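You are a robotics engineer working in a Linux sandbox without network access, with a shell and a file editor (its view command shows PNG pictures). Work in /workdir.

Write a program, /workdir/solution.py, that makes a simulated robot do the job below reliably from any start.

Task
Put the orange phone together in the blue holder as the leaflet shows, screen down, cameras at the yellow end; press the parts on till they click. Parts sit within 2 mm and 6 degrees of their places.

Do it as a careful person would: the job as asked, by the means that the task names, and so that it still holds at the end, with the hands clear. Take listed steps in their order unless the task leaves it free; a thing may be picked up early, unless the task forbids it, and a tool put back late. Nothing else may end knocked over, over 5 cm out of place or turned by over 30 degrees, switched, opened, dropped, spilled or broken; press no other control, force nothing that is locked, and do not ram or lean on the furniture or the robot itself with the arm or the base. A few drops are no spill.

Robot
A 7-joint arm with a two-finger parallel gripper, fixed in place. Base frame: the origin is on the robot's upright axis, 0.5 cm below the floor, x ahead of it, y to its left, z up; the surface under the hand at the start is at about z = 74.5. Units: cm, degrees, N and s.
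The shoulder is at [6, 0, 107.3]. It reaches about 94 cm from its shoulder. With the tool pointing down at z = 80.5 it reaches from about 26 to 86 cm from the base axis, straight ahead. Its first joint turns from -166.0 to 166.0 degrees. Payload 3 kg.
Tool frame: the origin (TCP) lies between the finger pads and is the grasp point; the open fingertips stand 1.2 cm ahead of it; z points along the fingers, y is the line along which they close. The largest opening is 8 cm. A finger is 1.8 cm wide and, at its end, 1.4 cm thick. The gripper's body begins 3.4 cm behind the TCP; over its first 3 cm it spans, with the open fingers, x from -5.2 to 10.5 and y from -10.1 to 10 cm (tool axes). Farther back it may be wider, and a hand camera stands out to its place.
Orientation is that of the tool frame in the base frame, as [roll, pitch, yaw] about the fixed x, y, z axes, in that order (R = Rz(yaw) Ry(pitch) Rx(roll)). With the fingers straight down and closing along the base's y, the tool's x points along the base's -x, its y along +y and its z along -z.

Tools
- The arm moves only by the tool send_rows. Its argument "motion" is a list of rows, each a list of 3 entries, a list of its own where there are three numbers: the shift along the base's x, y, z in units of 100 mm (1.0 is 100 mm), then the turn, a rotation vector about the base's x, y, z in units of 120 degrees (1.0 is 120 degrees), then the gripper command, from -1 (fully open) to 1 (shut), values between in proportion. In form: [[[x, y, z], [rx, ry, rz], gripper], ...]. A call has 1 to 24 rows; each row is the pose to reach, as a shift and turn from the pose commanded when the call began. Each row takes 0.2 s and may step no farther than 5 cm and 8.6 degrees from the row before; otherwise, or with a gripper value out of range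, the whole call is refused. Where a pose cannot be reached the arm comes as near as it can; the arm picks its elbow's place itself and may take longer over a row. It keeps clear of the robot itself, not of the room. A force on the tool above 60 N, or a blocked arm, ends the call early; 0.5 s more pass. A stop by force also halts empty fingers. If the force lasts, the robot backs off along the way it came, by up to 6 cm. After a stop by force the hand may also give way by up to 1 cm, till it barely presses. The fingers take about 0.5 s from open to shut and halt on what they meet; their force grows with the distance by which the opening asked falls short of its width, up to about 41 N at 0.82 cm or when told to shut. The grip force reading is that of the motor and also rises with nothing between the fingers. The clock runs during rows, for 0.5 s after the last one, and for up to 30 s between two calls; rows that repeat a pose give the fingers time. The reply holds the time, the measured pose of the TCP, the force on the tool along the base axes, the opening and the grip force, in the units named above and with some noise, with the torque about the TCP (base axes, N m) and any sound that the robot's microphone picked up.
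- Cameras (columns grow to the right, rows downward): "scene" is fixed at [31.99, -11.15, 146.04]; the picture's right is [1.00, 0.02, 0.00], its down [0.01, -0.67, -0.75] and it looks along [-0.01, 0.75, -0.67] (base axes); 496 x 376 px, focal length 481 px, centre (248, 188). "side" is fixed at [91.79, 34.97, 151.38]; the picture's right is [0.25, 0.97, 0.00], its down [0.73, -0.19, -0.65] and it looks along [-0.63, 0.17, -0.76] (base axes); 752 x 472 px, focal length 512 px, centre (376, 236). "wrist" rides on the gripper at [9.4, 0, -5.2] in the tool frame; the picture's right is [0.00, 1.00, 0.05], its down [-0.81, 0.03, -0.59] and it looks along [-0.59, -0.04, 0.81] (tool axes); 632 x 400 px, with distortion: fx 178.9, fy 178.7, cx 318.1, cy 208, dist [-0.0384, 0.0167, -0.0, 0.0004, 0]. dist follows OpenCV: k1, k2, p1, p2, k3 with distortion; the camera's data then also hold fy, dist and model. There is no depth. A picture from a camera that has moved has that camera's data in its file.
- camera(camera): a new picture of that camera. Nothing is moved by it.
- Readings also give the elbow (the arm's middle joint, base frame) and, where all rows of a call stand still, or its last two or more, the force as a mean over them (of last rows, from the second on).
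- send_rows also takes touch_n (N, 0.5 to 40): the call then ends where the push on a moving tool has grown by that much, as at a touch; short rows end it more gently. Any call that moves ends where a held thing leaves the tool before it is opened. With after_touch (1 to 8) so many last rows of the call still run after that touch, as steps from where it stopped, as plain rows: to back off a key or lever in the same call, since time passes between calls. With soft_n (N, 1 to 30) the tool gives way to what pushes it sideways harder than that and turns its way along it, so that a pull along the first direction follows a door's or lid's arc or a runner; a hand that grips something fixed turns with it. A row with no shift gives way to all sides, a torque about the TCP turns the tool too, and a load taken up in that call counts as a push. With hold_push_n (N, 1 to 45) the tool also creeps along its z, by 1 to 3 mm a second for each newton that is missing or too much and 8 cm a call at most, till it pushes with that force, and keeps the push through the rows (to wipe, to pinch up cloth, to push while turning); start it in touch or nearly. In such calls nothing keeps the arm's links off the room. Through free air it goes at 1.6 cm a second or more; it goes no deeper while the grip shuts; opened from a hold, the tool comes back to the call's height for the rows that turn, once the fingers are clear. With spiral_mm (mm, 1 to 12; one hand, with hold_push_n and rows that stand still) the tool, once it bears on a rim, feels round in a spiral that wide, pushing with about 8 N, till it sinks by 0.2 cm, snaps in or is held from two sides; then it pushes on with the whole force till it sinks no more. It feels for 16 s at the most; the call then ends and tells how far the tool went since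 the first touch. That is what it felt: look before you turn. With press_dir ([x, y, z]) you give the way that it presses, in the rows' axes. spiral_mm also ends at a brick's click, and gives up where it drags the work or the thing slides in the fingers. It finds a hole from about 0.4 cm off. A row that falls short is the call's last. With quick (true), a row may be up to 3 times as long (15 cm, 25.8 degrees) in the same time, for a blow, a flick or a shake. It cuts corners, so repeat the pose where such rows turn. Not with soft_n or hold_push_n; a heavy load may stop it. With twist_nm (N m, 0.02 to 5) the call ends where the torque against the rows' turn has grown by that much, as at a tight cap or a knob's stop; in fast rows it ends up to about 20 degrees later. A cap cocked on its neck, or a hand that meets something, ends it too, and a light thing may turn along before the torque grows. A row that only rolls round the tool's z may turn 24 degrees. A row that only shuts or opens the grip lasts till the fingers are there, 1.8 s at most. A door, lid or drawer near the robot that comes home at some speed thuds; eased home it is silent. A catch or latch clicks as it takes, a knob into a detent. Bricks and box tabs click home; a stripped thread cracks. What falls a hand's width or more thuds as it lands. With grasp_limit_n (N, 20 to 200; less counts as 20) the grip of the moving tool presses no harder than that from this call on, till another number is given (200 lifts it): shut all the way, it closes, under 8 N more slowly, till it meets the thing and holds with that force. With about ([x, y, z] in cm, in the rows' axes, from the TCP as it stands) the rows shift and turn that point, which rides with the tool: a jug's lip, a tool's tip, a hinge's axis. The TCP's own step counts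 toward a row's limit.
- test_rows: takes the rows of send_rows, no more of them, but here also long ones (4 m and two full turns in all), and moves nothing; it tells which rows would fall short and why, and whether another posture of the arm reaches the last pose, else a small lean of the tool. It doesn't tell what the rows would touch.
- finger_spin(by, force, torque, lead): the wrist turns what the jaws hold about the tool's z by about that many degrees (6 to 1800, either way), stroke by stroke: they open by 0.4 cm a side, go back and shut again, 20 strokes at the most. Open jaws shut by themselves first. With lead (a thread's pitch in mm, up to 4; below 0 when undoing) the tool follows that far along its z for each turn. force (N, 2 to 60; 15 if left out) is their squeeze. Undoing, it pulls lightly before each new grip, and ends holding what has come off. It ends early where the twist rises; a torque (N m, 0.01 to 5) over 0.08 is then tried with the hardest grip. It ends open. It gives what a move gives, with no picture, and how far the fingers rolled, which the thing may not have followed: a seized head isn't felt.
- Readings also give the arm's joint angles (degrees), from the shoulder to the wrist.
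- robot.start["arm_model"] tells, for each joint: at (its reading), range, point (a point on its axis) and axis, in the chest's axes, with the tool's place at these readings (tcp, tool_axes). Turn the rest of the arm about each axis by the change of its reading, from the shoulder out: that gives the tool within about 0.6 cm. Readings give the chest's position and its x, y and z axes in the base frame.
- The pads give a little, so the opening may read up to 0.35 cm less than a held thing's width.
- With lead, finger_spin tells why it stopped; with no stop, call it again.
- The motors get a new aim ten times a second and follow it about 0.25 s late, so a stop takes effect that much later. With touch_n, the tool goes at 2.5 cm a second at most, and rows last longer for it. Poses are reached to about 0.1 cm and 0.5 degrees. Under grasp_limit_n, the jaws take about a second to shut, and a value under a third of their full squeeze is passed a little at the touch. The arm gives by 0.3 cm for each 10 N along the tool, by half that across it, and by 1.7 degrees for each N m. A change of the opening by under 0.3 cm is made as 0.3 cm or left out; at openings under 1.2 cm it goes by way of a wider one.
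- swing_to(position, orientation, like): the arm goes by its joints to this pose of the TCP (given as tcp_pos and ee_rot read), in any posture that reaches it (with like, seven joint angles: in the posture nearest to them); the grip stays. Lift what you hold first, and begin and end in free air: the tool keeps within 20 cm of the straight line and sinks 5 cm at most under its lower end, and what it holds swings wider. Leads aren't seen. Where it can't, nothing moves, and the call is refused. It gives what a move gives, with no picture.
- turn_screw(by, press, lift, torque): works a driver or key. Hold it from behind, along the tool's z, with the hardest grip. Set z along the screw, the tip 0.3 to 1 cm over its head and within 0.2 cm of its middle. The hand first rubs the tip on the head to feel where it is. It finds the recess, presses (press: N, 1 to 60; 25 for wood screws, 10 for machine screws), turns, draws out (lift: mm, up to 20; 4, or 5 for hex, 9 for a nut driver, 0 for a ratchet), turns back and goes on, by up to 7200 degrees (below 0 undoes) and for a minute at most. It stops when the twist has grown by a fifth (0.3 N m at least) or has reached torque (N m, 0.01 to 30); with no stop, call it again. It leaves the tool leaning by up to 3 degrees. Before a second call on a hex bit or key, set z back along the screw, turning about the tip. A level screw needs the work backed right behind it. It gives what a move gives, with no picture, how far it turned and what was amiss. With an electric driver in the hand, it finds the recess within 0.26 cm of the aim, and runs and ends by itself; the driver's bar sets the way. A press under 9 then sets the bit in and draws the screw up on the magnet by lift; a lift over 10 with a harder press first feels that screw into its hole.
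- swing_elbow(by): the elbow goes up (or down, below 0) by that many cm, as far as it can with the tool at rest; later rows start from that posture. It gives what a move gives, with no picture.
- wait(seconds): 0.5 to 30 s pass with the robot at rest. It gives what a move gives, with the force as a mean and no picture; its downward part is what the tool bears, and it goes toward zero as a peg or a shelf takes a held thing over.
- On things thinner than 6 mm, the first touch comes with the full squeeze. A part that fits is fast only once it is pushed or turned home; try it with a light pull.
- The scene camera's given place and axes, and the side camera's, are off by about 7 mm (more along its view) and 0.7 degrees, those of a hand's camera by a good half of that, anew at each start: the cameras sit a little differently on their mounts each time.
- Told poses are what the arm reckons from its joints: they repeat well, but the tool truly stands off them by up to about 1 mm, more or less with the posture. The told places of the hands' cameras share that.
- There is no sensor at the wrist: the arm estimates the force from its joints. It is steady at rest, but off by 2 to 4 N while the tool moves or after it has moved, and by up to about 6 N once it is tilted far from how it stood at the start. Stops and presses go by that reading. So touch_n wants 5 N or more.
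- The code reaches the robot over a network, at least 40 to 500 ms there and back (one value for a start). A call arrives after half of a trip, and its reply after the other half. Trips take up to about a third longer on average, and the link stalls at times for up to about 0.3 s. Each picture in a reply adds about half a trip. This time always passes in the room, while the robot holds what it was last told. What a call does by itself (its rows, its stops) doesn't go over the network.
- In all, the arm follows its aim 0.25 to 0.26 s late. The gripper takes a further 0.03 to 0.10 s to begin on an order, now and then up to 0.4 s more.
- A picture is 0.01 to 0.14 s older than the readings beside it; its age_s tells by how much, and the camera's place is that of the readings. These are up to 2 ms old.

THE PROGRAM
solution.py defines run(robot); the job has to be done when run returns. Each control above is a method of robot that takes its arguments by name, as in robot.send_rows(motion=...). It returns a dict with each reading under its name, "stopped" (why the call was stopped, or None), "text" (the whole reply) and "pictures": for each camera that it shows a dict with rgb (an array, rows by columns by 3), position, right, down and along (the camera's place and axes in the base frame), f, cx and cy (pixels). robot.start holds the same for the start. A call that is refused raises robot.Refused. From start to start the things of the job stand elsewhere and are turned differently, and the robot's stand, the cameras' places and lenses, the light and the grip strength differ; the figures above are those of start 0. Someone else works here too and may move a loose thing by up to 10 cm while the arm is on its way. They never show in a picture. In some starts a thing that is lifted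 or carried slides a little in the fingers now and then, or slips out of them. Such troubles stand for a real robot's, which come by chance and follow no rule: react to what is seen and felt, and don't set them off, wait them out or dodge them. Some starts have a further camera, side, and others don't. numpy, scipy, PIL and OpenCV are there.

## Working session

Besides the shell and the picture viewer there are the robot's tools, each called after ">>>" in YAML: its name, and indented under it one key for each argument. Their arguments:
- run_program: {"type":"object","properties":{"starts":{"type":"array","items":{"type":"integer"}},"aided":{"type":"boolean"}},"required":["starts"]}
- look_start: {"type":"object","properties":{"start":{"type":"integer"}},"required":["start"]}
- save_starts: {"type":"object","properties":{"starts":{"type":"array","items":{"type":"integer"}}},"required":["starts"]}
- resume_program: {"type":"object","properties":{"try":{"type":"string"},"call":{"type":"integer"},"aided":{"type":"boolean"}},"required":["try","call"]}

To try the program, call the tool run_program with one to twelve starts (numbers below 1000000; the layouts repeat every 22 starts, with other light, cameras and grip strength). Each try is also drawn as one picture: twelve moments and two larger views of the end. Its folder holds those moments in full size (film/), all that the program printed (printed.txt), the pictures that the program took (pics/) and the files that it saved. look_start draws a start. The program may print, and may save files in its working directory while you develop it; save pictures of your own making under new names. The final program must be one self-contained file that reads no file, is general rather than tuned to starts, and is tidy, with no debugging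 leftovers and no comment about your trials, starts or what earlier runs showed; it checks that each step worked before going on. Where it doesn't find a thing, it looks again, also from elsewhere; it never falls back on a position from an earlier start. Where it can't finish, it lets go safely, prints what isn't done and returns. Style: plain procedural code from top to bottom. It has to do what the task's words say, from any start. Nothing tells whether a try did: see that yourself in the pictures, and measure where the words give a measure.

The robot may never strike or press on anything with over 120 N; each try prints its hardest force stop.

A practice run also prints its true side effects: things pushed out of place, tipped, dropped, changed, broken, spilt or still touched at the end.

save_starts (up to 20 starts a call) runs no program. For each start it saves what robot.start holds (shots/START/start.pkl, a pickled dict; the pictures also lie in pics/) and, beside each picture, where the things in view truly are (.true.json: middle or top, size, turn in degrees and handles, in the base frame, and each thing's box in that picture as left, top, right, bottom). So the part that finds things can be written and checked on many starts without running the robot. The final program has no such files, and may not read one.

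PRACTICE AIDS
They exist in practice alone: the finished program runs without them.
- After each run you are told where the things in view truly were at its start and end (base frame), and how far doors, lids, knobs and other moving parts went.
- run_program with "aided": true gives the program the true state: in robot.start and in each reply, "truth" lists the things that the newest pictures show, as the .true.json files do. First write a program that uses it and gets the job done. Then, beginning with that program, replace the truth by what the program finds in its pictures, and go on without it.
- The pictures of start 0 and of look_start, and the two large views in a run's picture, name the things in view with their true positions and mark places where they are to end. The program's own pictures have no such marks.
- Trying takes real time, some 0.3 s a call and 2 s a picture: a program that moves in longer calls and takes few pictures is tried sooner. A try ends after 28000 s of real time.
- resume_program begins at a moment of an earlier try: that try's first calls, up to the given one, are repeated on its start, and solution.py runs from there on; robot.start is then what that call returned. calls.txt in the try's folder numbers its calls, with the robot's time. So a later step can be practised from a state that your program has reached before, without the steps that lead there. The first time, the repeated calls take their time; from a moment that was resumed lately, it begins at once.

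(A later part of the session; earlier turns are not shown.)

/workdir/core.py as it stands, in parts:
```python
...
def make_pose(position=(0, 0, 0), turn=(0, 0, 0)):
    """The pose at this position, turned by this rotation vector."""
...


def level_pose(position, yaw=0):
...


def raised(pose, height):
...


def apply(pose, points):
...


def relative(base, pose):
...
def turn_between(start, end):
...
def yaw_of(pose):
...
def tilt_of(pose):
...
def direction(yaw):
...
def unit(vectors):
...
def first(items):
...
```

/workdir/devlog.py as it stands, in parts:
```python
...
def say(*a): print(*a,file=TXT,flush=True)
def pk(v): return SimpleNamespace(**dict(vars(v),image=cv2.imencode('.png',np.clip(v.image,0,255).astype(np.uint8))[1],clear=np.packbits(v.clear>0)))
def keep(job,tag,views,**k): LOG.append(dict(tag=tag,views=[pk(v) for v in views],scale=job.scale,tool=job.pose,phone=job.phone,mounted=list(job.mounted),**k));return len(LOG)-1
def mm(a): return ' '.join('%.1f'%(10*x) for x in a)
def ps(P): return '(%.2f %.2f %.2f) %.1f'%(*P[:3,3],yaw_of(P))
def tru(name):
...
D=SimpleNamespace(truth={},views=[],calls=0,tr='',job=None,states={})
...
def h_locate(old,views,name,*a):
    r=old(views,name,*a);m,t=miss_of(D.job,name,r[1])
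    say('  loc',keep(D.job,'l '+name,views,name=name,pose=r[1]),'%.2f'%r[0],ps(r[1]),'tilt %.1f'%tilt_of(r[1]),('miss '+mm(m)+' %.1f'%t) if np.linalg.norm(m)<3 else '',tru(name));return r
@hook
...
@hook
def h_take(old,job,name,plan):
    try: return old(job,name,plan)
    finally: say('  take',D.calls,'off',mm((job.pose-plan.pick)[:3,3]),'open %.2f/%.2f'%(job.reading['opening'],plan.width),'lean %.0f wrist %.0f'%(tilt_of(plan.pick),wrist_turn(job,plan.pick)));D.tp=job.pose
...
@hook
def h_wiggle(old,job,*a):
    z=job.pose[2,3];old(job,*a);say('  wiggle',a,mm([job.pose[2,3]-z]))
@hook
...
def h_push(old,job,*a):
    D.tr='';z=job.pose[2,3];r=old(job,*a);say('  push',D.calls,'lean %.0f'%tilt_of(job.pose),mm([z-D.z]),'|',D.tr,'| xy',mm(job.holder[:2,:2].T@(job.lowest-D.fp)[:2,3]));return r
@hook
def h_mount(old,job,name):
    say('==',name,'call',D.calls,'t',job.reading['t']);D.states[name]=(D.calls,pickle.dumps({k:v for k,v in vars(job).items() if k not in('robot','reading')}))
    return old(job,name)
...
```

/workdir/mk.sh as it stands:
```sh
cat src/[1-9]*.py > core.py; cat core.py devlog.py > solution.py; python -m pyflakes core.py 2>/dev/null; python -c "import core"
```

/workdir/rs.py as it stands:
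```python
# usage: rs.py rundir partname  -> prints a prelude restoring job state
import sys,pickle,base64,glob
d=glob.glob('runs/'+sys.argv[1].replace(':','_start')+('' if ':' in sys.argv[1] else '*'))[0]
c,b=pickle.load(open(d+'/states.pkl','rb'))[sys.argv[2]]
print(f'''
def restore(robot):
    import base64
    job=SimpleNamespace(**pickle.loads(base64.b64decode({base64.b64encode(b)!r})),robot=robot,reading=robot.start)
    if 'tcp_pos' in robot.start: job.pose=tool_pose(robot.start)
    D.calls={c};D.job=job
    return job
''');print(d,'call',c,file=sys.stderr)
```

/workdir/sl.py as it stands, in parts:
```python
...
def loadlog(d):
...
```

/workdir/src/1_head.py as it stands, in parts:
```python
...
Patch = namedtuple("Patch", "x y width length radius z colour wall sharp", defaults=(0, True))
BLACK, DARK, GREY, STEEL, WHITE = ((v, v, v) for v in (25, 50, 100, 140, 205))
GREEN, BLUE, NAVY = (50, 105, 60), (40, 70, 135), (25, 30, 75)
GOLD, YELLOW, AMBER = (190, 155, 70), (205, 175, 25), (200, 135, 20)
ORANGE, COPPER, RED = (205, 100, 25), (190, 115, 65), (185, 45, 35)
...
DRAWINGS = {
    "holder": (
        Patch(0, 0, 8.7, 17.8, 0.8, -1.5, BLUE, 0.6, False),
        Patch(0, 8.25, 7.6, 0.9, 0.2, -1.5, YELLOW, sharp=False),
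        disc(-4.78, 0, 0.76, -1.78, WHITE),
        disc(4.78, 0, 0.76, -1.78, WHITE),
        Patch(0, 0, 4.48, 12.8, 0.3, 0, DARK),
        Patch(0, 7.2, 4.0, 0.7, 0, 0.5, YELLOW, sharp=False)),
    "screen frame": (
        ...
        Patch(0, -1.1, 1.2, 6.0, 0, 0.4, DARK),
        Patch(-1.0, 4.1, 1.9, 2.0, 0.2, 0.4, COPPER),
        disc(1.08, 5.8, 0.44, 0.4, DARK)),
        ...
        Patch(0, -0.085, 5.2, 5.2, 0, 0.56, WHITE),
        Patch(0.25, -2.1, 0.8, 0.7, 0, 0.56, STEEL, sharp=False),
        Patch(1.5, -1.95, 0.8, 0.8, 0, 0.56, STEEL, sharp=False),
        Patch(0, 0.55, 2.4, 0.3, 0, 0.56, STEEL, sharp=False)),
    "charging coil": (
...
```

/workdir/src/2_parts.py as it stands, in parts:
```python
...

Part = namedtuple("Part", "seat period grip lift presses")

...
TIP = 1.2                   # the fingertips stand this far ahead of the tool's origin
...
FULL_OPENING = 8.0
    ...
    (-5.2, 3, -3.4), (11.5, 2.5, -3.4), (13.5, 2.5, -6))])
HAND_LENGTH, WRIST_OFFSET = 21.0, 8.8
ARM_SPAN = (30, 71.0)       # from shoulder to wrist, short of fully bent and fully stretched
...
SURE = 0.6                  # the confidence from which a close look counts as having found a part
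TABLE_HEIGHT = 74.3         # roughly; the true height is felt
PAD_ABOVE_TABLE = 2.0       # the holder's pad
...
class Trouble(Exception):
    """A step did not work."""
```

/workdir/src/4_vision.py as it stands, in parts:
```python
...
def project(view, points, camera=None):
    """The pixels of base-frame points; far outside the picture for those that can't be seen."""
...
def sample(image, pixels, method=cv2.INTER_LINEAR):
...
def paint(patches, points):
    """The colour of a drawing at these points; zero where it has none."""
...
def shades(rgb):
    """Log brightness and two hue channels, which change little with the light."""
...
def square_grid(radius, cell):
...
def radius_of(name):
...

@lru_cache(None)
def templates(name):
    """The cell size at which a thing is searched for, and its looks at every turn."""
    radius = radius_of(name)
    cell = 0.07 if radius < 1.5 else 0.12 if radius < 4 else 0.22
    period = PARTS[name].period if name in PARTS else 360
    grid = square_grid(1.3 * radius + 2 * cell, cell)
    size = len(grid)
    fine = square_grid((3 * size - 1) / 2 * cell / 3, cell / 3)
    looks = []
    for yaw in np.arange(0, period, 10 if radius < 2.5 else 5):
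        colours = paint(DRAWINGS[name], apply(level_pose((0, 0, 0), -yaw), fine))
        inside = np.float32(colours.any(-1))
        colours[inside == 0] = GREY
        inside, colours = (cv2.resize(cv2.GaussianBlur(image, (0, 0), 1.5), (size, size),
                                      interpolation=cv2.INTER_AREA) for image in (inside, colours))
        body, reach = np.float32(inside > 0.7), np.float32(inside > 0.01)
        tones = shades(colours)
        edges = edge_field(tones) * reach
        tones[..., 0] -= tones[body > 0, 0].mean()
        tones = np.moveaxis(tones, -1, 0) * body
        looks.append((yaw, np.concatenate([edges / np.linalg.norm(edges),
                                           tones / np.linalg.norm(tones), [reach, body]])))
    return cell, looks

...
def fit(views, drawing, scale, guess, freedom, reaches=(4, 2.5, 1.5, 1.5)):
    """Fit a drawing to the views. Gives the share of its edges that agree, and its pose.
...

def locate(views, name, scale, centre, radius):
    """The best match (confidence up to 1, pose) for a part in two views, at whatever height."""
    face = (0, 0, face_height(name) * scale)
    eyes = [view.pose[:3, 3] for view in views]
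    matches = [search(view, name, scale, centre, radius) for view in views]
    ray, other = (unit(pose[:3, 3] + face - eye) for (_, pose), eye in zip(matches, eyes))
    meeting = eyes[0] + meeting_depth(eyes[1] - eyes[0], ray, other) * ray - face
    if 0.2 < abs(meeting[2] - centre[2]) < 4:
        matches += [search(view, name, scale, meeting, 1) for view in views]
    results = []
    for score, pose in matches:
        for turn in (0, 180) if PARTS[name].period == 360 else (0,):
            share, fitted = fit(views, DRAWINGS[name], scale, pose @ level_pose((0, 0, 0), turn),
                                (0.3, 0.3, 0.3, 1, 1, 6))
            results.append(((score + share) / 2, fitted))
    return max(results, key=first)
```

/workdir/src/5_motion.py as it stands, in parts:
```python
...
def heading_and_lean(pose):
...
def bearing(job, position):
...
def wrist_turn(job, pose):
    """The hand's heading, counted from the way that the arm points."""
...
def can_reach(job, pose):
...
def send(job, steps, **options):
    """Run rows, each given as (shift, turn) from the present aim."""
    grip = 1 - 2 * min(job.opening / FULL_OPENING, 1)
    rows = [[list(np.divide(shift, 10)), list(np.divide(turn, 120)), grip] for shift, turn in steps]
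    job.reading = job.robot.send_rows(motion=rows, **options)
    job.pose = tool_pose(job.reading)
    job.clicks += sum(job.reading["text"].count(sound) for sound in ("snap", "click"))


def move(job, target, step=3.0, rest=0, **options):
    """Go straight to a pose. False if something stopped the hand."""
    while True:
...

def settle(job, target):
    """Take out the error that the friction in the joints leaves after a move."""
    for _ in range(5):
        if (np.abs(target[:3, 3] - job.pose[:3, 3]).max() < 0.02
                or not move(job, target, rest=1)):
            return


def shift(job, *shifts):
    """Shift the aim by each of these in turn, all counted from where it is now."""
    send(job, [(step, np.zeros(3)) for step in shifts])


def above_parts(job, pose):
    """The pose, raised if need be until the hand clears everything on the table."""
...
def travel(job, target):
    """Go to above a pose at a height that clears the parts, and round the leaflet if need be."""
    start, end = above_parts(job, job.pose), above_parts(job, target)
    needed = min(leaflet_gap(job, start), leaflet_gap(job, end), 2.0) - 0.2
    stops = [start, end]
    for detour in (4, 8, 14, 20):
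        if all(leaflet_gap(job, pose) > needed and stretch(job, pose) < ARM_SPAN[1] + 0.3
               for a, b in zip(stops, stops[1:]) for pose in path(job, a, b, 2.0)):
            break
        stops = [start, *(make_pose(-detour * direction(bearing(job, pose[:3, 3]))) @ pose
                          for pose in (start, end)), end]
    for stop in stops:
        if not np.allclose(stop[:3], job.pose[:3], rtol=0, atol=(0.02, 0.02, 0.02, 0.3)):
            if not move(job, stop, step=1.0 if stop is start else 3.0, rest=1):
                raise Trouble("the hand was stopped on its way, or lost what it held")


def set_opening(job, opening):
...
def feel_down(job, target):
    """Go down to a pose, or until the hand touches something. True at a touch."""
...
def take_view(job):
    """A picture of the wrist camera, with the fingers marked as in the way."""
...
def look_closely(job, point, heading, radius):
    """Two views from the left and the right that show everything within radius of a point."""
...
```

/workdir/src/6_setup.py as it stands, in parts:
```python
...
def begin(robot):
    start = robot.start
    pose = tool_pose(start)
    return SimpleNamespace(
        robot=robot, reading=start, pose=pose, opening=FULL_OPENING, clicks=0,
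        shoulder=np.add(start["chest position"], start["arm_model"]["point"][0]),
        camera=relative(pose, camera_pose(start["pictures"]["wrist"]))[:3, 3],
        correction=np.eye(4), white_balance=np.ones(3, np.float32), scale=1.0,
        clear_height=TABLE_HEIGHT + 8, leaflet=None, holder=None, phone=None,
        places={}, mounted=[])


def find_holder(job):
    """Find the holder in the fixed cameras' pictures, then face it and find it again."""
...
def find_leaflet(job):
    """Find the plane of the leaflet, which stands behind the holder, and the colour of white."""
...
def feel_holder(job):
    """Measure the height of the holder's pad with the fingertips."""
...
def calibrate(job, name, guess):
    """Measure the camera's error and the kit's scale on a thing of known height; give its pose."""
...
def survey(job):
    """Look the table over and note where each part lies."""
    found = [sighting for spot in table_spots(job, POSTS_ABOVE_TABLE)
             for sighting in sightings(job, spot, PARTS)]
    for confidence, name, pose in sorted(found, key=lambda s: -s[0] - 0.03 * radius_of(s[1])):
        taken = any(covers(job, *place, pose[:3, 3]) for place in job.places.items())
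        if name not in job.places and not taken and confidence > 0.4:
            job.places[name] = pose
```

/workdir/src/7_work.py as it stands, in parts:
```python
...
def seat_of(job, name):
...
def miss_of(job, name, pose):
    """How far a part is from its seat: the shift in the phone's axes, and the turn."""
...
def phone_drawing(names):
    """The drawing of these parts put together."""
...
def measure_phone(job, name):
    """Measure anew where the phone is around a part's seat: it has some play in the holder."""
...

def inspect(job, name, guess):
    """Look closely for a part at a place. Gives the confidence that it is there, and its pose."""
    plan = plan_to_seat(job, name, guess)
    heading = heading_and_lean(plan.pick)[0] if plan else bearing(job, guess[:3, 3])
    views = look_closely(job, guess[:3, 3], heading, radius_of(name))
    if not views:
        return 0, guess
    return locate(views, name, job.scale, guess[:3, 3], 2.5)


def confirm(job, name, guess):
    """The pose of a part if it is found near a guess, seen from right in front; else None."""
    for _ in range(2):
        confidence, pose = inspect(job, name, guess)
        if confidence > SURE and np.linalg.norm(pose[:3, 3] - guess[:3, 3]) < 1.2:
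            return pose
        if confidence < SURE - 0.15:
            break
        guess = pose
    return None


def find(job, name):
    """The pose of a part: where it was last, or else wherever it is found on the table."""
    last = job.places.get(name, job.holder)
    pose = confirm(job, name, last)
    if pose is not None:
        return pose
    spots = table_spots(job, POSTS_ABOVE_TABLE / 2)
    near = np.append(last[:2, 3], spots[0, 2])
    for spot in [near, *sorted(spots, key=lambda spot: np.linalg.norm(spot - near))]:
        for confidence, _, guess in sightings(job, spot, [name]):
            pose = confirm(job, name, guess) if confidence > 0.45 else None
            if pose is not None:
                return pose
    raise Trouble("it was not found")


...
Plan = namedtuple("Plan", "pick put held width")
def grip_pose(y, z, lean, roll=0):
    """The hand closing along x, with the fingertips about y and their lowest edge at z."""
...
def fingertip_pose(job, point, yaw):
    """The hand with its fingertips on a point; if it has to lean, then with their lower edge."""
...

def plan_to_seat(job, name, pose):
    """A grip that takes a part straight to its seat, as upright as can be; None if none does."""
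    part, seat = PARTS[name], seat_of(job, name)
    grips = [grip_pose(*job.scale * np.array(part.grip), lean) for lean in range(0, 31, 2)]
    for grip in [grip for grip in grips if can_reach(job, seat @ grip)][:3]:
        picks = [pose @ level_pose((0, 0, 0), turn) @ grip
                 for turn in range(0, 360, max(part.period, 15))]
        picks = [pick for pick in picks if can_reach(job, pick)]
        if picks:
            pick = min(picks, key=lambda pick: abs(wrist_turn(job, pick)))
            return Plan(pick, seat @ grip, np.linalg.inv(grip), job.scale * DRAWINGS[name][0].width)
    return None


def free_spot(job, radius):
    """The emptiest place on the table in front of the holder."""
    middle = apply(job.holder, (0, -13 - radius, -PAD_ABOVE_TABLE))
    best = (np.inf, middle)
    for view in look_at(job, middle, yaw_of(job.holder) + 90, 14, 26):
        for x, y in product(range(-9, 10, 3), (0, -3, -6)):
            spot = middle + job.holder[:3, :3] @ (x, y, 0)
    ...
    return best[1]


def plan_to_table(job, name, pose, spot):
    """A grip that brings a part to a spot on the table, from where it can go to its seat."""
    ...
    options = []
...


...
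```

View /workdir/v/a.png

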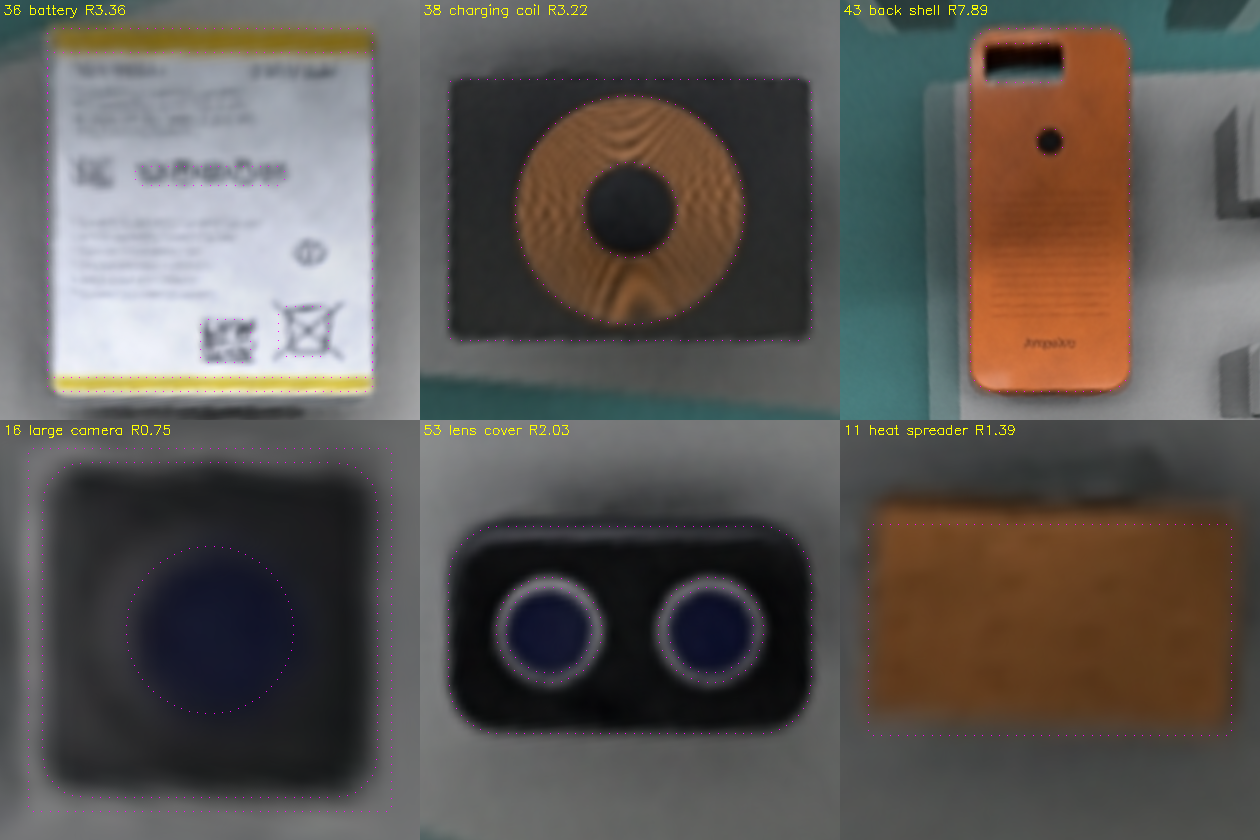

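```bash
cd /workdir && python - <<'E'
import re
def sub(f,a,b):
    s=open('src/'+f).read();assert s.count(a)==1,(f,a,s.count(a));open('src/'+f,'w').write(s.replace(a,b))
sub('1_head.py','''        Patch(0, 7.2, 4.0, 0.7, 0, 0.5, YELLOW, sharp=False)),''','''        *[Patch(x, y, 0.6, 1.3, 0, 0.5, BLUE, sharp=False) for x in (-3.4, 3.4) for y in (-5, 5)],
        Patch(0, -7.2, 4.0, 0.7, 0, 0.5, BLUE, sharp=False),
        Patch(0, 7.2, 4.0, 0.7, 0, 0.5, YELLOW, sharp=False)),''')
sub('1_head.py','Patch(-1.0, 4.1, 1.9, 2.0, 0.2, 0.4, COPPER)','Patch(-0.97, 4.03, 1.84, 1.96, 0.2, 0.4, COPPER)')
sub('1_head.py','''        Patch(0.25, -2.1, 0.8, 0.7, 0, 0.56, STEEL, sharp=False),
        Patch(1.5, -1.95, 0.8, 0.8, 0, 0.56, STEEL, sharp=False),
        Patch(0, 0.55, 2.4, 0.3, 0, 0.56, STEEL, sharp=False)),''','''        *[Patch(*mark, 0, 0.56, STEEL, sharp=False) for mark in (
            (0.3, -2.1, 0.85, 0.7), (1.55, -1.92, 0.8, 0.8), (0, 0.58, 2.4, 0.3),
            (-1.85, 0.58, 0.7, 0.4), (-1.45, 2.2, 1.4, 0.2), (1.35, 2.2, 1.4, 0.2))]),''')
sub('4_vision.py','''def locate(views''','''@lru_cache(None)
def face_model(name):
    """A grid of points on a part's top, which of them belong to it, and its shades there."""
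    grid = square_grid(1.3 * radius_of(name), radius_of(name) / 40)
    grid[..., 2] = paint([patch._replace(colour=patch.z) for patch in DRAWINGS[name]], grid)[..., 0]
    colours = paint(DRAWINGS[name], grid)
    return grid, cv2.erode(np.float32(colours.any(-1)), None), shades(colours)


def likeness(view, name, scale, pose):
    """How well the pattern on a part's top agrees with a view, from -1 to 1."""
    grid, inside, drawn = face_model(name)
    pixels = project(view, apply(pose, grid * scale))
    weight = inside * sample(view.clear, pixels)

    def details(tones):
        fine, coarse = (cv2.GaussianBlur(tones * weight[..., None], (0, 0), blur)
                        / (cv2.GaussianBlur(weight, (0, 0), blur)[..., None] + 1e-6) for blur in (1, 6))
        return unit(((fine - coarse) * weight[..., None]).ravel())

    return details(drawn) @ details(shades(sample(view.image, pixels)))


def locate(views''')
s=open('src/4_vision.py').read()
i=s.index('    results = []\n    for score, pose in matches:')
s=s[:i]+'''    changes = [np.eye(4)]
    if PARTS[name].period == 360:
        changes += [level_pose((0, 0, 0), 180)]
    if DRAWINGS[name][0].length > 4 * DRAWINGS[name][0].width:
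        changes += [level_pose((0, along, 0)) for along in (-0.4, 0.4)]
    results = []
    for (score, pose), change in product(matches, changes):
        share, pose = fit(views, DRAWINGS[name], scale, pose @ change, (0.3, 0.3, 0.3, 1, 1, 6))
        pattern = np.mean([likeness(view, name, scale, pose) for view in views])
        results.append((score + share + 2 * pattern, (score + share) / 2, pose))
    return max(results, key=first)[1:]
'''
open('src/4_vision.py','w').write(s)

s=open('src/2_parts.py').read()
i=s.index('Part = namedtuple');j=s.index('# ----',i)
s=s[:i].rstrip()+'''
#   catch    whether it clicks; the others just lie in their seats

Part = namedtuple("Part", "seat period grip lift presses catch", defaults=(True,))

PARTS = {
    "screen frame": Part((0, 0, 0), 360, (-0.6, 0), 0, [(0, -0.6, 0.4, 0)], False),
    "charge board": Part((0, -5.35, 0.4), 360, (0, 0), 0.14, [(0, 0, 0.34, 1.5)]),
    "main board": Part((0, 4.25, 0.4), 360, (-1.0, 0), 0, [(0, 0, 0.38, 0)]),
    "flex strip": Part((0, -1.125, 0.4), 180, (3.5, 0.42), 0,
                       [(0, 3.65, 0.73, 0), (0, -3.65, 0.73, 0)], False),
    "earpiece": Part((1.68, 5.47, 0.64), 180, (0, 0.12), 0, [(0, 0, 0.46, 0)]),
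    "memory module": Part((1.415, 3.75, 0.64), 180, (0.1, 0.1), 0, [(0, 0.1, 0.4, 0)]),
    "heat spreader": Part((-1.11, 3.75, 0.64), 180, (0.1, 0.08), 0.35, [(0, 0.1, 0.33, 0)]),
    "large camera": Part((-1.72, 5.47, 0.64), 90, (0.1, 0.13), 0, [(-0.1, 0, 0.6, 0)]),
    "small camera": Part((-0.15, 5.47, 0.64), 90, (0.1, 0.16), 0.47, [(0.4, 0, 0.6, 0)]),
    "loudspeaker": Part((1.56, -5.63, 0.64), 180, (-0.4, 0.2), 0.17, [(0.3, -0.15, 0.52, 0)]),
    "vibration motor": Part((-1.525, -5.62, 0.64), 1, (-0.4, 0.16), 0.21, [(-0.35, -0.2, 0.45, 0)]),
    "battery": Part((0, -1.1, 0.5), 360, (0, 0.08), 0, [(0, 0, 0.56, 0)]),
    "charging coil": Part((0, -1.1, 0.75), 180, (0, 0.04), 0, [(0, 0, 0.44, 0)]),
    "back shell": Part((0, 0, 0.3), 360, (-0.6, 0.2), 0, [(0, 0, 1.15, 0)]),
    "fingerprint reader": Part((0, 2.58, 1.33), 1, (0, 0.12), 0, [(0, 0, 0.42, 0)]),
    "lens cover": Part((-0.97, 5.52, 1.33), 180, (0, 0.12), 0, [(0, 0, 0.44, 0)]),
}

'''+s[j:]
s=s.replace('''HAND_LENGTH, WRIST''','''HAND_UNDERSIDE = np.array([(x, y, -3.2) for x in range(-5, 12) for y in range(-10, 11)
                           if min(abs(x), abs(y)) <= 2])
HAND_LENGTH, WRIST''').replace('''TABLE_HEIGHT = 74.3''','''FIRM_PUSH, LIGHT_PUSH = 48, 12
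TABLE_HEIGHT = 74.3''')
open('src/2_parts.py','w').write(s)

sub('5_motion.py','''for sound in ("snap", "click"))
''','''for sound in ("snap", "click"))
    if job.held_width and not -0.35 < job.reading["opening"] - job.held_width < 0.2:
        job.held_width = 0
        raise Trouble("it is not in the fingers")
''')
s=open('src/5_motion.py').read()
i=s.index('def settle');j=s.index('def shift')
s=s[:i]+'''def settle(job, target, tolerance=(0.03, 0.03, 0.06)):
    """Take out the error that the friction in the joints leaves after a move."""
    for _ in range(4):
        if (np.all(np.abs(target[:3, 3] - job.pose[:3, 3]) < tolerance)
                or not move(job, target, rest=1)):
            return


'''+s[j:]
s=s.replace('"the hand was stopped on its way, or lost what it held"','"the hand was stopped on its way"')
open('src/5_motion.py','w').write(s)
sub('6_setup.py','opening=FULL_OPENING, clicks=0,','opening=FULL_OPENING, held_width=0, clicks=0,')
sub('6_setup.py','places={}, mounted=[])','places={}, posts={}, mounted=[])')
sub('6_setup.py','            job.places[name] = pose','            job.places[name] = job.posts[name] = pose')

s=open('src/7_work.py').read()
i=s.index('def inspect');j=s.index('def find(')
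s=s[:i]+'''def inspect(job, name, guess):
    """Look closely for a part at a place. Gives the confidence that it is there, and its pose."""
    plan = plan_to_seat(job, name, guess)
    heading = heading_and_lean(plan.pick)[0] if plan else bearing(job, guess[:3, 3])
    views = look_closely(job, guess[:3, 3], heading, radius_of(name))
    if not views:
        return 0, guess
    confidence, pose = locate(views, name, job.scale, guess[:3, 3], 2.5)
    return confidence, pose if tilt_of(pose) > 3 else level_pose(pose[:3, 3], yaw_of(pose))


def confirm(job, name, guess):
    """The pose of a part if it is found near a guess, seen from right in front; else None."""
    for _ in range(2):
        confidence, pose = inspect(job, name, guess)
        if confidence > SURE and np.linalg.norm(pose[:3, 3] - guess[:3, 3]) < 1.2:
            return pose
        if confidence < SURE - 0.15:
            break
        guess = pose
    return None


'''+s[j:]
i=s.index('def plan_to_seat');j=s.index('def free_spot')
s=s[:i]+'''def obstacles(job, name):
    """The tops of all that is known to stand on the table, but for one part, as a clearance test.

    Gives a function that tells how far the lowest of some points is above them.
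    """
    things = [(job.holder, DRAWINGS["holder"]), (job.phone, phone_drawing(job.mounted))]
    things += [(pose, DRAWINGS[other]) for other, pose in job.places.items()
               if other not in (name, *job.mounted)]
    things += [(pose, [Patch(0, 0, 0.7 * edge.width, 0.7 * edge.length, 0, -0.2, GREY)])
               for other, pose in job.posts.items() for edge in DRAWINGS[other][:1]]
    tops = np.linalg.inv([pose @ make_pose(job.scale * np.array([patch.x, patch.y, patch.z]))
                          for pose, patches in things for patch in patches])
    halves = job.scale / 2 * np.array([(patch.width, patch.length)
                                       for _, patches in things for patch in patches])

    def clearance(points):
        local = np.einsum("tij,pj->pti", tops[:, :3, :3], points) + tops[:, :3, 3]
        over = (np.abs(local[..., :2]) < halves).all(-1)
        above_table = points[:, 2].min() - job.holder[2, 3] + PAD_ABOVE_TABLE + 0.2
        return local[over, 2].min(initial=above_table)

    return clearance


def underside(pose, width):
    """Points under the hand and its fingertips, as they close on something this wide."""
    tips = [(x, side * (width / 2 + y), TIP) for side in (-1, 1)
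            for x in (-0.85, -0.3, 0.3, 0.85) for y in (0.1, 0.7, 1.3, 1.9)]
    return apply(pose, np.concatenate([tips, HAND_UNDERSIDE]))


def plan_to_seat(job, name, pose):
    """A grip that takes a part straight to its seat, as upright as can be; None if none does."""
    part, seat, clearance = PARTS[name], seat_of(job, name), obstacles(job, name)
    width = job.scale * DRAWINGS[name][0].width
    grips = [grip_pose(*job.scale * np.array(part.grip), lean) for lean in range(0, 31, 2)]
    for grip in [grip for grip in grips if can_reach(job, seat @ grip)][:3]:
        picks = [pose @ level_pose((0, 0, 0), turn) @ grip
                 for turn in range(0, 360, max(part.period, 15))]
        for pick in sorted(picks, key=lambda pick: abs(wrist_turn(job, pick))):
            if can_reach(job, pick) and clearance(underside(pick, width)) > -0.1:
                return Plan(pick, seat @ grip, np.linalg.inv(grip), width)
    return None


'''+s[j:]
i=s.index('def plan_to_table')
s=s[:i]+'''def all_grips(job, name):
    """The ways to hold a part, each with the width between the fingers; the plainest first."""
    part, edge = PARTS[name], DRAWINGS[name][0]
    y, z = job.scale * np.array(part.grip)
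    by_its_end = abs(y) > 2
    options = []
    for turn in range(0, 360, 15 if part.period == 1 else 180 if by_its_end else 90):
        width, length = job.scale * np.roll((edge.width, edge.length), turn % 180 > 0)
        if width < FULL_OPENING - 1:
            options += [(abs(lean) + abs(roll) * (1 + width) + 20 * abs(along),
                         turn, along * length * (not by_its_end), lean, roll, width)
                        for along, lean, roll in product((0, -0.3, 0.3), range(-33, 34, 3), range(-6, 7, 2))]
    for _, turn, along, lean, roll, width in sorted(options):
        height = (z if by_its_end else min(z, 0.06)) + width / 2 * abs(np.sin(np.radians(roll)))
        yield level_pose((0, 0, 0), turn) @ grip_pose(along + y * by_its_end, height, lean, roll), width


def plan_to_table(job, name, pose, spot):
    """A grip that brings a part to a spot on the table, from where it can go to its seat."""
    clearance = obstacles(job, name)
    places = [level_pose(spot, yaw_of(job.holder) + yaw) for yaw in (0, 45, -45, 90, -90, 135, 180)]
    places = [place for place in places if plan_to_seat(job, name, place)]
    plans = []
    for grip, width in all_grips(job, name):
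        if can_reach(job, pose @ grip):
            gap = clearance(underside(pose @ grip, width))
            plans += [(gap, Plan(pose @ grip, place @ grip, np.linalg.inv(grip), width))
                      for place in places if can_reach(job, place @ grip)
                      and clearance(underside(place @ grip, width)) > 0][:1]
            if plans and plans[-1][0] > -0.1:
                break
    if not plans:
        raise Trouble("it is out of reach")
    return max(plans, key=first)[1]


# ---------------------------------------------------------------------------
# Handling a part
# ---------------------------------------------------------------------------

def take(job, plan):
    """Grip a part. Gives the plan, corrected by where the fingers have really got it."""
    job.opening = plan.width + 1.0
    travel(job, plan.pick)
    move(job, raised(plan.pick, 1.0), step=0.5, touch_n=10)
    if feel_down(job, plan.pick) and feel_down(job, plan.pick):
        if job.pose[2, 3] > plan.pick[2, 3] + 0.2:
            raise Trouble("the fingers met something beside it")
        shift(job, (0, 0, 0.15), (0, 0, 0.3))
    else:
        settle(job, plan.pick, (0.1, 0.1, 0.04))
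    job.held_width = plan.width
    set_opening(job, max(plan.width - 1.2, 0))
    error = make_pose(relative(plan.pick, job.pose)[:3, 3] * (1, 0, 1))
    return plan._replace(put=plan.put @ error, held=relative(error, plan.held))


def wiggle(job, radius):
    """Bear down lightly and circle, so that what is under the fingers finds its way in."""
    down = np.array([0, 0, -0.25])
    shift(job, *(down + radius * direction(angle) for angle in range(0, 541, 30)), down, down / 2)


def put_in(job, name, plan):
    """Lower a part into its seat, as far as the fingers can go."""
    lift = job.scale * PARTS[name].lift
    move(job, raised(plan.put, 0.7), step=1.0, rest=1)
    settle(job, raised(plan.put, 0.7), (0.03, 0.03, 0.1))
    if not feel_down(job, raised(plan.put, lift or 0.27)):
        settle(job, raised(plan.put, lift or 0.27))
        if not lift:
            feel_down(job, raised(plan.put, -0.2))
    for radius in (0.15, 0.25, 0.4):
        if job.pose[2, 3] > plan.put[2, 3] + max(lift + 0.15, 0.22) and not job.clicks:
            wiggle(job, radius)


def put_down(job, plan):
    """Lower a part onto the table."""
    move(job, raised(plan.put, 1.0), step=0.5, touch_n=10)
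    feel_down(job, raised(plan.put, -0.6))


def let_go(job):
    """Open the fingers a little and draw the hand up."""
    job.held_width = 0
    set_opening(job, job.reading["opening"] + 0.55)
    move(job, above_parts(job, raised(job.pose, 1)), step=0.7)


def carry(job, name, pose):
    """Bring a part to its seat (True), or else to a place from where it can go there (False)."""
    direct = plan_to_seat(job, name, pose)
    plan = direct or plan_to_table(job, name, pose, free_spot(job, job.scale * radius_of(name)))
    job.clicks = 0
    try:
        plan = take(job, plan)
        travel(job, plan.put)
        if direct:
            put_in(job, name, plan)
        else:
            put_down(job, plan)
    except Trouble:
        if job.held_width:
            feel_down(job, raised(job.pose, -10))
        raise
    finally:
        pose = job.pose @ plan.held
        job.places[name] = raised(pose, -max(0, obstacles(job, name)(pose[None, :3, 3]) - 0.2))
        let_go(job)
    return direct is not None


def touch(job, place, press):
    """Set the fingertips on a part that lies at a place. Gives how much higher than that it is."""
    *spot, opening = job.scale * np.array(press)
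    pose = fingertip_pose(job, apply(place, spot), yaw_of(job.phone))
    job.opening = opening
    travel(job, pose)
    move(job, raised(pose, 0.8), step=0.5, touch_n=10)
    for _ in range(2):
        if job.pose[2, 3] > pose[2, 3] + 0.15:
            feel_down(job, raised(pose, -0.5))
    return job.pose[2, 3] - pose[2, 3]


def push(job, force):
    """Press straight down, harder and harder up to a click or this force, and ease off."""
    clicks, total = job.clicks, np.zeros(3)
    down = -0.3 * direction(bearing(job, job.pose[:3, 3])) - (0, 0, 1)
    for _ in range(14):
        felt = np.array(job.reading["contact_force"])
        step = np.clip((force - felt[2]) / 30, 0.2, 0.5) * down + 0.008 * felt * (1, 1, 0)
        shift(job, step / 2, step)
        total += step
        if job.clicks > clicks or job.reading["contact_force"][2] > force or job.reading["stopped"]:
            break
    job.lowest = job.pose
    if not job.reading["stopped"]:
        shift(job, *np.outer((-0.3, -0.6, -1, -1), total))


def nudge(job, name, pose):
    """Slide a part that lies just off its seat into it, under the fingertips."""
    seat = seat_of(job, name)
    miss = (pose[:3, 3] - seat[:3, 3]) * (1, 1, 0)
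    touch(job, make_pose(miss) @ seat, PARTS[name].presses[0])
    shift(job, *np.outer(np.linspace(0, -1, 6), miss))
    wiggle(job, 0.2)
    move(job, above_parts(job, job.pose), step=0.7)


def press_home(job, name):
    """Press a part that lies in its seat, and make sure that it is home."""
    part = PARTS[name]
    for press in part.presses:
        height = touch(job, seat_of(job, name), press)
        seated = -0.25 < height < (0.3 if part.catch else 0.15)
        if seated:
            push(job, FIRM_PUSH if part.catch else LIGHT_PUSH)
        move(job, above_parts(job, job.pose), step=0.7)
        if not seated:
            raise Trouble("it does not lie in its seat")
    if part.catch and not job.clicks:
        raise Trouble("it did not click")
    if not part.catch:
        miss, turn = miss_of(job, name, find(job, name))
        if np.hypot(*miss[:2]) > 0.25 or abs(turn) > 3:
            raise Trouble("it lies beside its seat")


def mount(job, name):
    """Get a part into its seat and press it home."""
    nudged = False
    for _ in range(12):
        try:
            if job.mounted:
                measure_phone(job, name)
            job.places[name] = pose = find(job, name)
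            miss, turn = miss_of(job, name, pose)
            nudged = not nudged and np.hypot(*miss[:2]) < 0.6 and abs(turn) < 12
            if nudged or job.clicks:
                nudge(job, name, pose)
            elif not carry(job, name, pose):
                continue
            press_home(job, name)
            job.mounted.append(name)
            job.clicks = 0
            return
        except Trouble as trouble:
            print(f"{name}: {trouble}; trying again")
    raise Trouble(f"the {name} could not be put in")


def run(robot):
    job = begin(robot)
    try:
        find_holder(job)
        find_leaflet(job)
        feel_holder(job)
        job.phone = job.holder = calibrate(job, "holder", job.holder)
        survey(job)
        for name in PARTS:
            mount(job, name)
            if name == "screen frame":
                job.phone = calibrate(job, name, job.phone)
    except (Trouble, robot.Refused) as trouble:
        print(f"Not done: {trouble}. Missing:", ", ".join(list(PARTS)[len(job.mounted):]))
    move(job, raised(job.pose, 10))
'''
open('src/7_work.py','w').write(s)

s=open('devlog.py').read()
i=s.index('@hook\ndef h_take(old');j=s.index('@hook\ndef h_wiggle')
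s=s[:i]+'''@hook
def h_take(old,job,plan):
    D.plan=plan;D.before=None
    try: D.plan=old(job,plan);D.before=take_view(job);return D.plan
    finally: say('  take',D.calls,'off',mm((job.pose-plan.pick)[:3,3]),'open %.2f/%.2f'%(job.reading['opening'],plan.width),'lean %.0f wrist %.0f'%(tilt_of(plan.pick),wrist_turn(job,plan.pick)));D.tp=job.pose
@hook
def h_put_in(old,job,name,plan):
    before,after=D.before,take_view(job)
    a=fit([before],DRAWINGS[name],job.scale,D.tp@plan.held,(.02,.2,.02,2,.5,2));b=fit([after],DRAWINGS[name],job.scale,job.pose@plan.held,(.02,.2,.02,2,.5,2))
    o=''
    for (q,P),T in ((a,D.tp),(b,job.pose)): d=relative(T@plan.held,P);o+=' | %.2f y%.1f r%.1f'%(q,10*d[1,3],turn_between(np.eye(4),d)[0])
    say('  hand',keep(job,'h '+name,[before,after],name=name,pose=job.pose@plan.held,poses=[D.tp@plan.held,job.pose@plan.held],held=plan.held),o,ps(job.pose@plan.held),tru(name))
    return old(job,name,plan)
@hook
def h_let_go(old,job):
    say('  letgo',D.calls,mm(job.phone[:3,:3].T@(job.pose-D.plan.put)[:3,3]),job.reading['contact_force']);old(job)
@hook
def h_touch(old,job,*a):
    r=old(job,*a);say('  touch',D.calls,mm([r]),'lean %.0f'%tilt_of(job.pose));return r
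@hook
def h_nudge(old,job,*a):
    say('  nudge',D.calls);old(job,*a)
_print=print
def print(*a,**k):
    _print(*a,**k)
    if not k: _print('  **',D.calls,*a,file=TXT,flush=True)
'''+s[j:]
s=s.replace("""say('  push',D.calls,'lean %.0f'%tilt_of(job.pose),mm([z-D.z]),'|',D.tr,""","say('  push',D.calls,D.tr,")
s=s.replace("mounted=list(job.mounted),**k))","mounted=list(job.mounted),truth=D.truth,call=D.calls,**k))")
s=s.replace("""@hook
def h_mount(""","""@hook
def h_find(old,job,name):
    D.states[D.calls]=(D.calls,pickle.dumps({k:v for k,v in vars(job).items() if k not in('robot','reading')}));return old(job,name)
@hook
def h_mount(""").replace("name=name,pose=r[1]),'%.2f'","name=name,pose=r[1],args=a),'%.2f'")
open('devlog.py','w').write(s)
s=open('rs.py').read().replace("[sys.argv[2]]","[int(sys.argv[2]) if sys.argv[2].isdigit() else sys.argv[2]]");open('rs.py','w').write(s)
E
sh mk.sh; cat > t10.py <<'E'
from sl import *
import time
for r in ('012','020'):
  for i,l in enumerate(loadlog(r)):
    if l['tag'][0]=='l' and (PARTS[l['name']].period==360 or i in(38,40)):
        V=views(l);n=l['name'];t=time.time();c,P=locate(V,n,.941,l['pose'][:3,3],2.5);t=time.time()-t
        _,Q=fit(V,DRAWINGS[n],.941,P@level_pose((0,0,0),180),(.3,.3,.3,1,1,6))
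        print(r,i,n,'%.2f'%c,P[:3,3].round(2),'%.1f'%yaw_of(P),[round(float(likeness(v,n,.941,X)),2) for X in (P,Q) for v in V],'%.1fs'%t)
E
python t10.py
```

```text
012 22 screen frame 0.81 [58.58 -2.41 75.6 ] 82.1 [0.92, 0.93, 0.36, 0.4] 2.1s
012 24 screen frame 0.79 [67.06 14.35 76.66] -97.9 [0.92, 0.94, 0.37, 0.4] 0.6s
012 25 screen frame 0.78 [66.98 14.38 76.65] -98.2 [0.92, 0.93, 0.39, 0.4] 0.3s
012 27 screen frame 0.79 [67.11 11.73 76.21] -90.6 [0.92, 0.93, 0.38, 0.4] 0.3s
012 30 charge board 0.80 [63.2  24.46 75.6 ] 82.3 [0.43, 0.44, 0.05, 0.06] 1.1s
012 32 charge board 0.76 [62.36 11.82 76.92] -89.4 [0.4, 0.48, 0.04, 0.04] 0.3s
012 34 main board 0.79 [53.67 26.06 75.57] 90.8 [0.7, 0.72, 0.09, 0.14] 2.6s
012 36 main board 0.77 [71.12 11.65 76.53] -90.9 [0.68, 0.68, 0.09, 0.09] 0.3s
012 38 flex strip 0.83 [59.55 31.11 75.5 ] 75.1 [0.67, 0.43, 0.67, 0.41] 0.7s
012 40 flex strip 0.75 [65.8  11.79 76.71] 89.1 [0.59, 0.5, 0.61, 0.52] 0.4s
020 36 battery 0.79 [ 53.4  -11.41  75.46] 59.6 [0.94, 0.95, 0.85, 0.8] 1.7s
020 38 charging coil 0.86 [ 61.91 -12.06  75.63] 87.4 [0.92, 0.95, 0.92, 0.95] 0.4s
020 40 charging coil 0.81 [66.05 11.75 76.51] 89.2 [0.93, 0.93, 0.93, 0.93] 0.1s
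020 43 back shell 0.75 [ 54.49 -20.7   75.34] 80.9 [0.51, 0.61, 0.01, 0.01] 1.0s
020 45 back shell 0.71 [66.92 11.79 76.54] -91.0 [0.49, 0.52, 0.02, 0.01] 0.3s
020 46 back shell 0.73 [66.95 11.78 76.38] -91.1 [0.6, 0.64, 0.02, 0.01] 0.3s
```

```bash
cd /workdir && python - <<'E'
s=open('src/7_work.py').read()
s=s.replace('''            nudged = not nudged and np.hypot(*miss[:2]) < 0.6 and abs(turn) < 12
            if nudged or job.clicks:
''','''            nudged = np.hypot(*miss[:2]) < 0.6 and abs(turn) < 12 and (job.clicks or not nudged)
            if nudged:
''')
open('src/7_work.py','w').write(s)
E
sh mk.sh; cat > sm.py <<'E'
import sys,glob,re
for d in sorted(glob.glob('runs/%s_*'%sys.argv[1]),key=lambda d:int(d.split('start')[1])):
    t=open(d+'/log.txt').read();p=open(d+'/printed.txt').read().strip().replace('; trying again','').split('\n')
    o=[]
    for l in p:
        if o and o[-1][0]==l: o[-1][1]+=1
        else: o.append([l,1])
    print(d[9:],'L%d'%(int(d.split('start')[1])%22),len(re.findall('^==',t,re.M)),re.findall(r's=([\d.]+)',t),' | '.join(l[:110]+(' x%d'%n if n>1 else '') for l,n in o)[:700])
E
```

```text
(no output)
```

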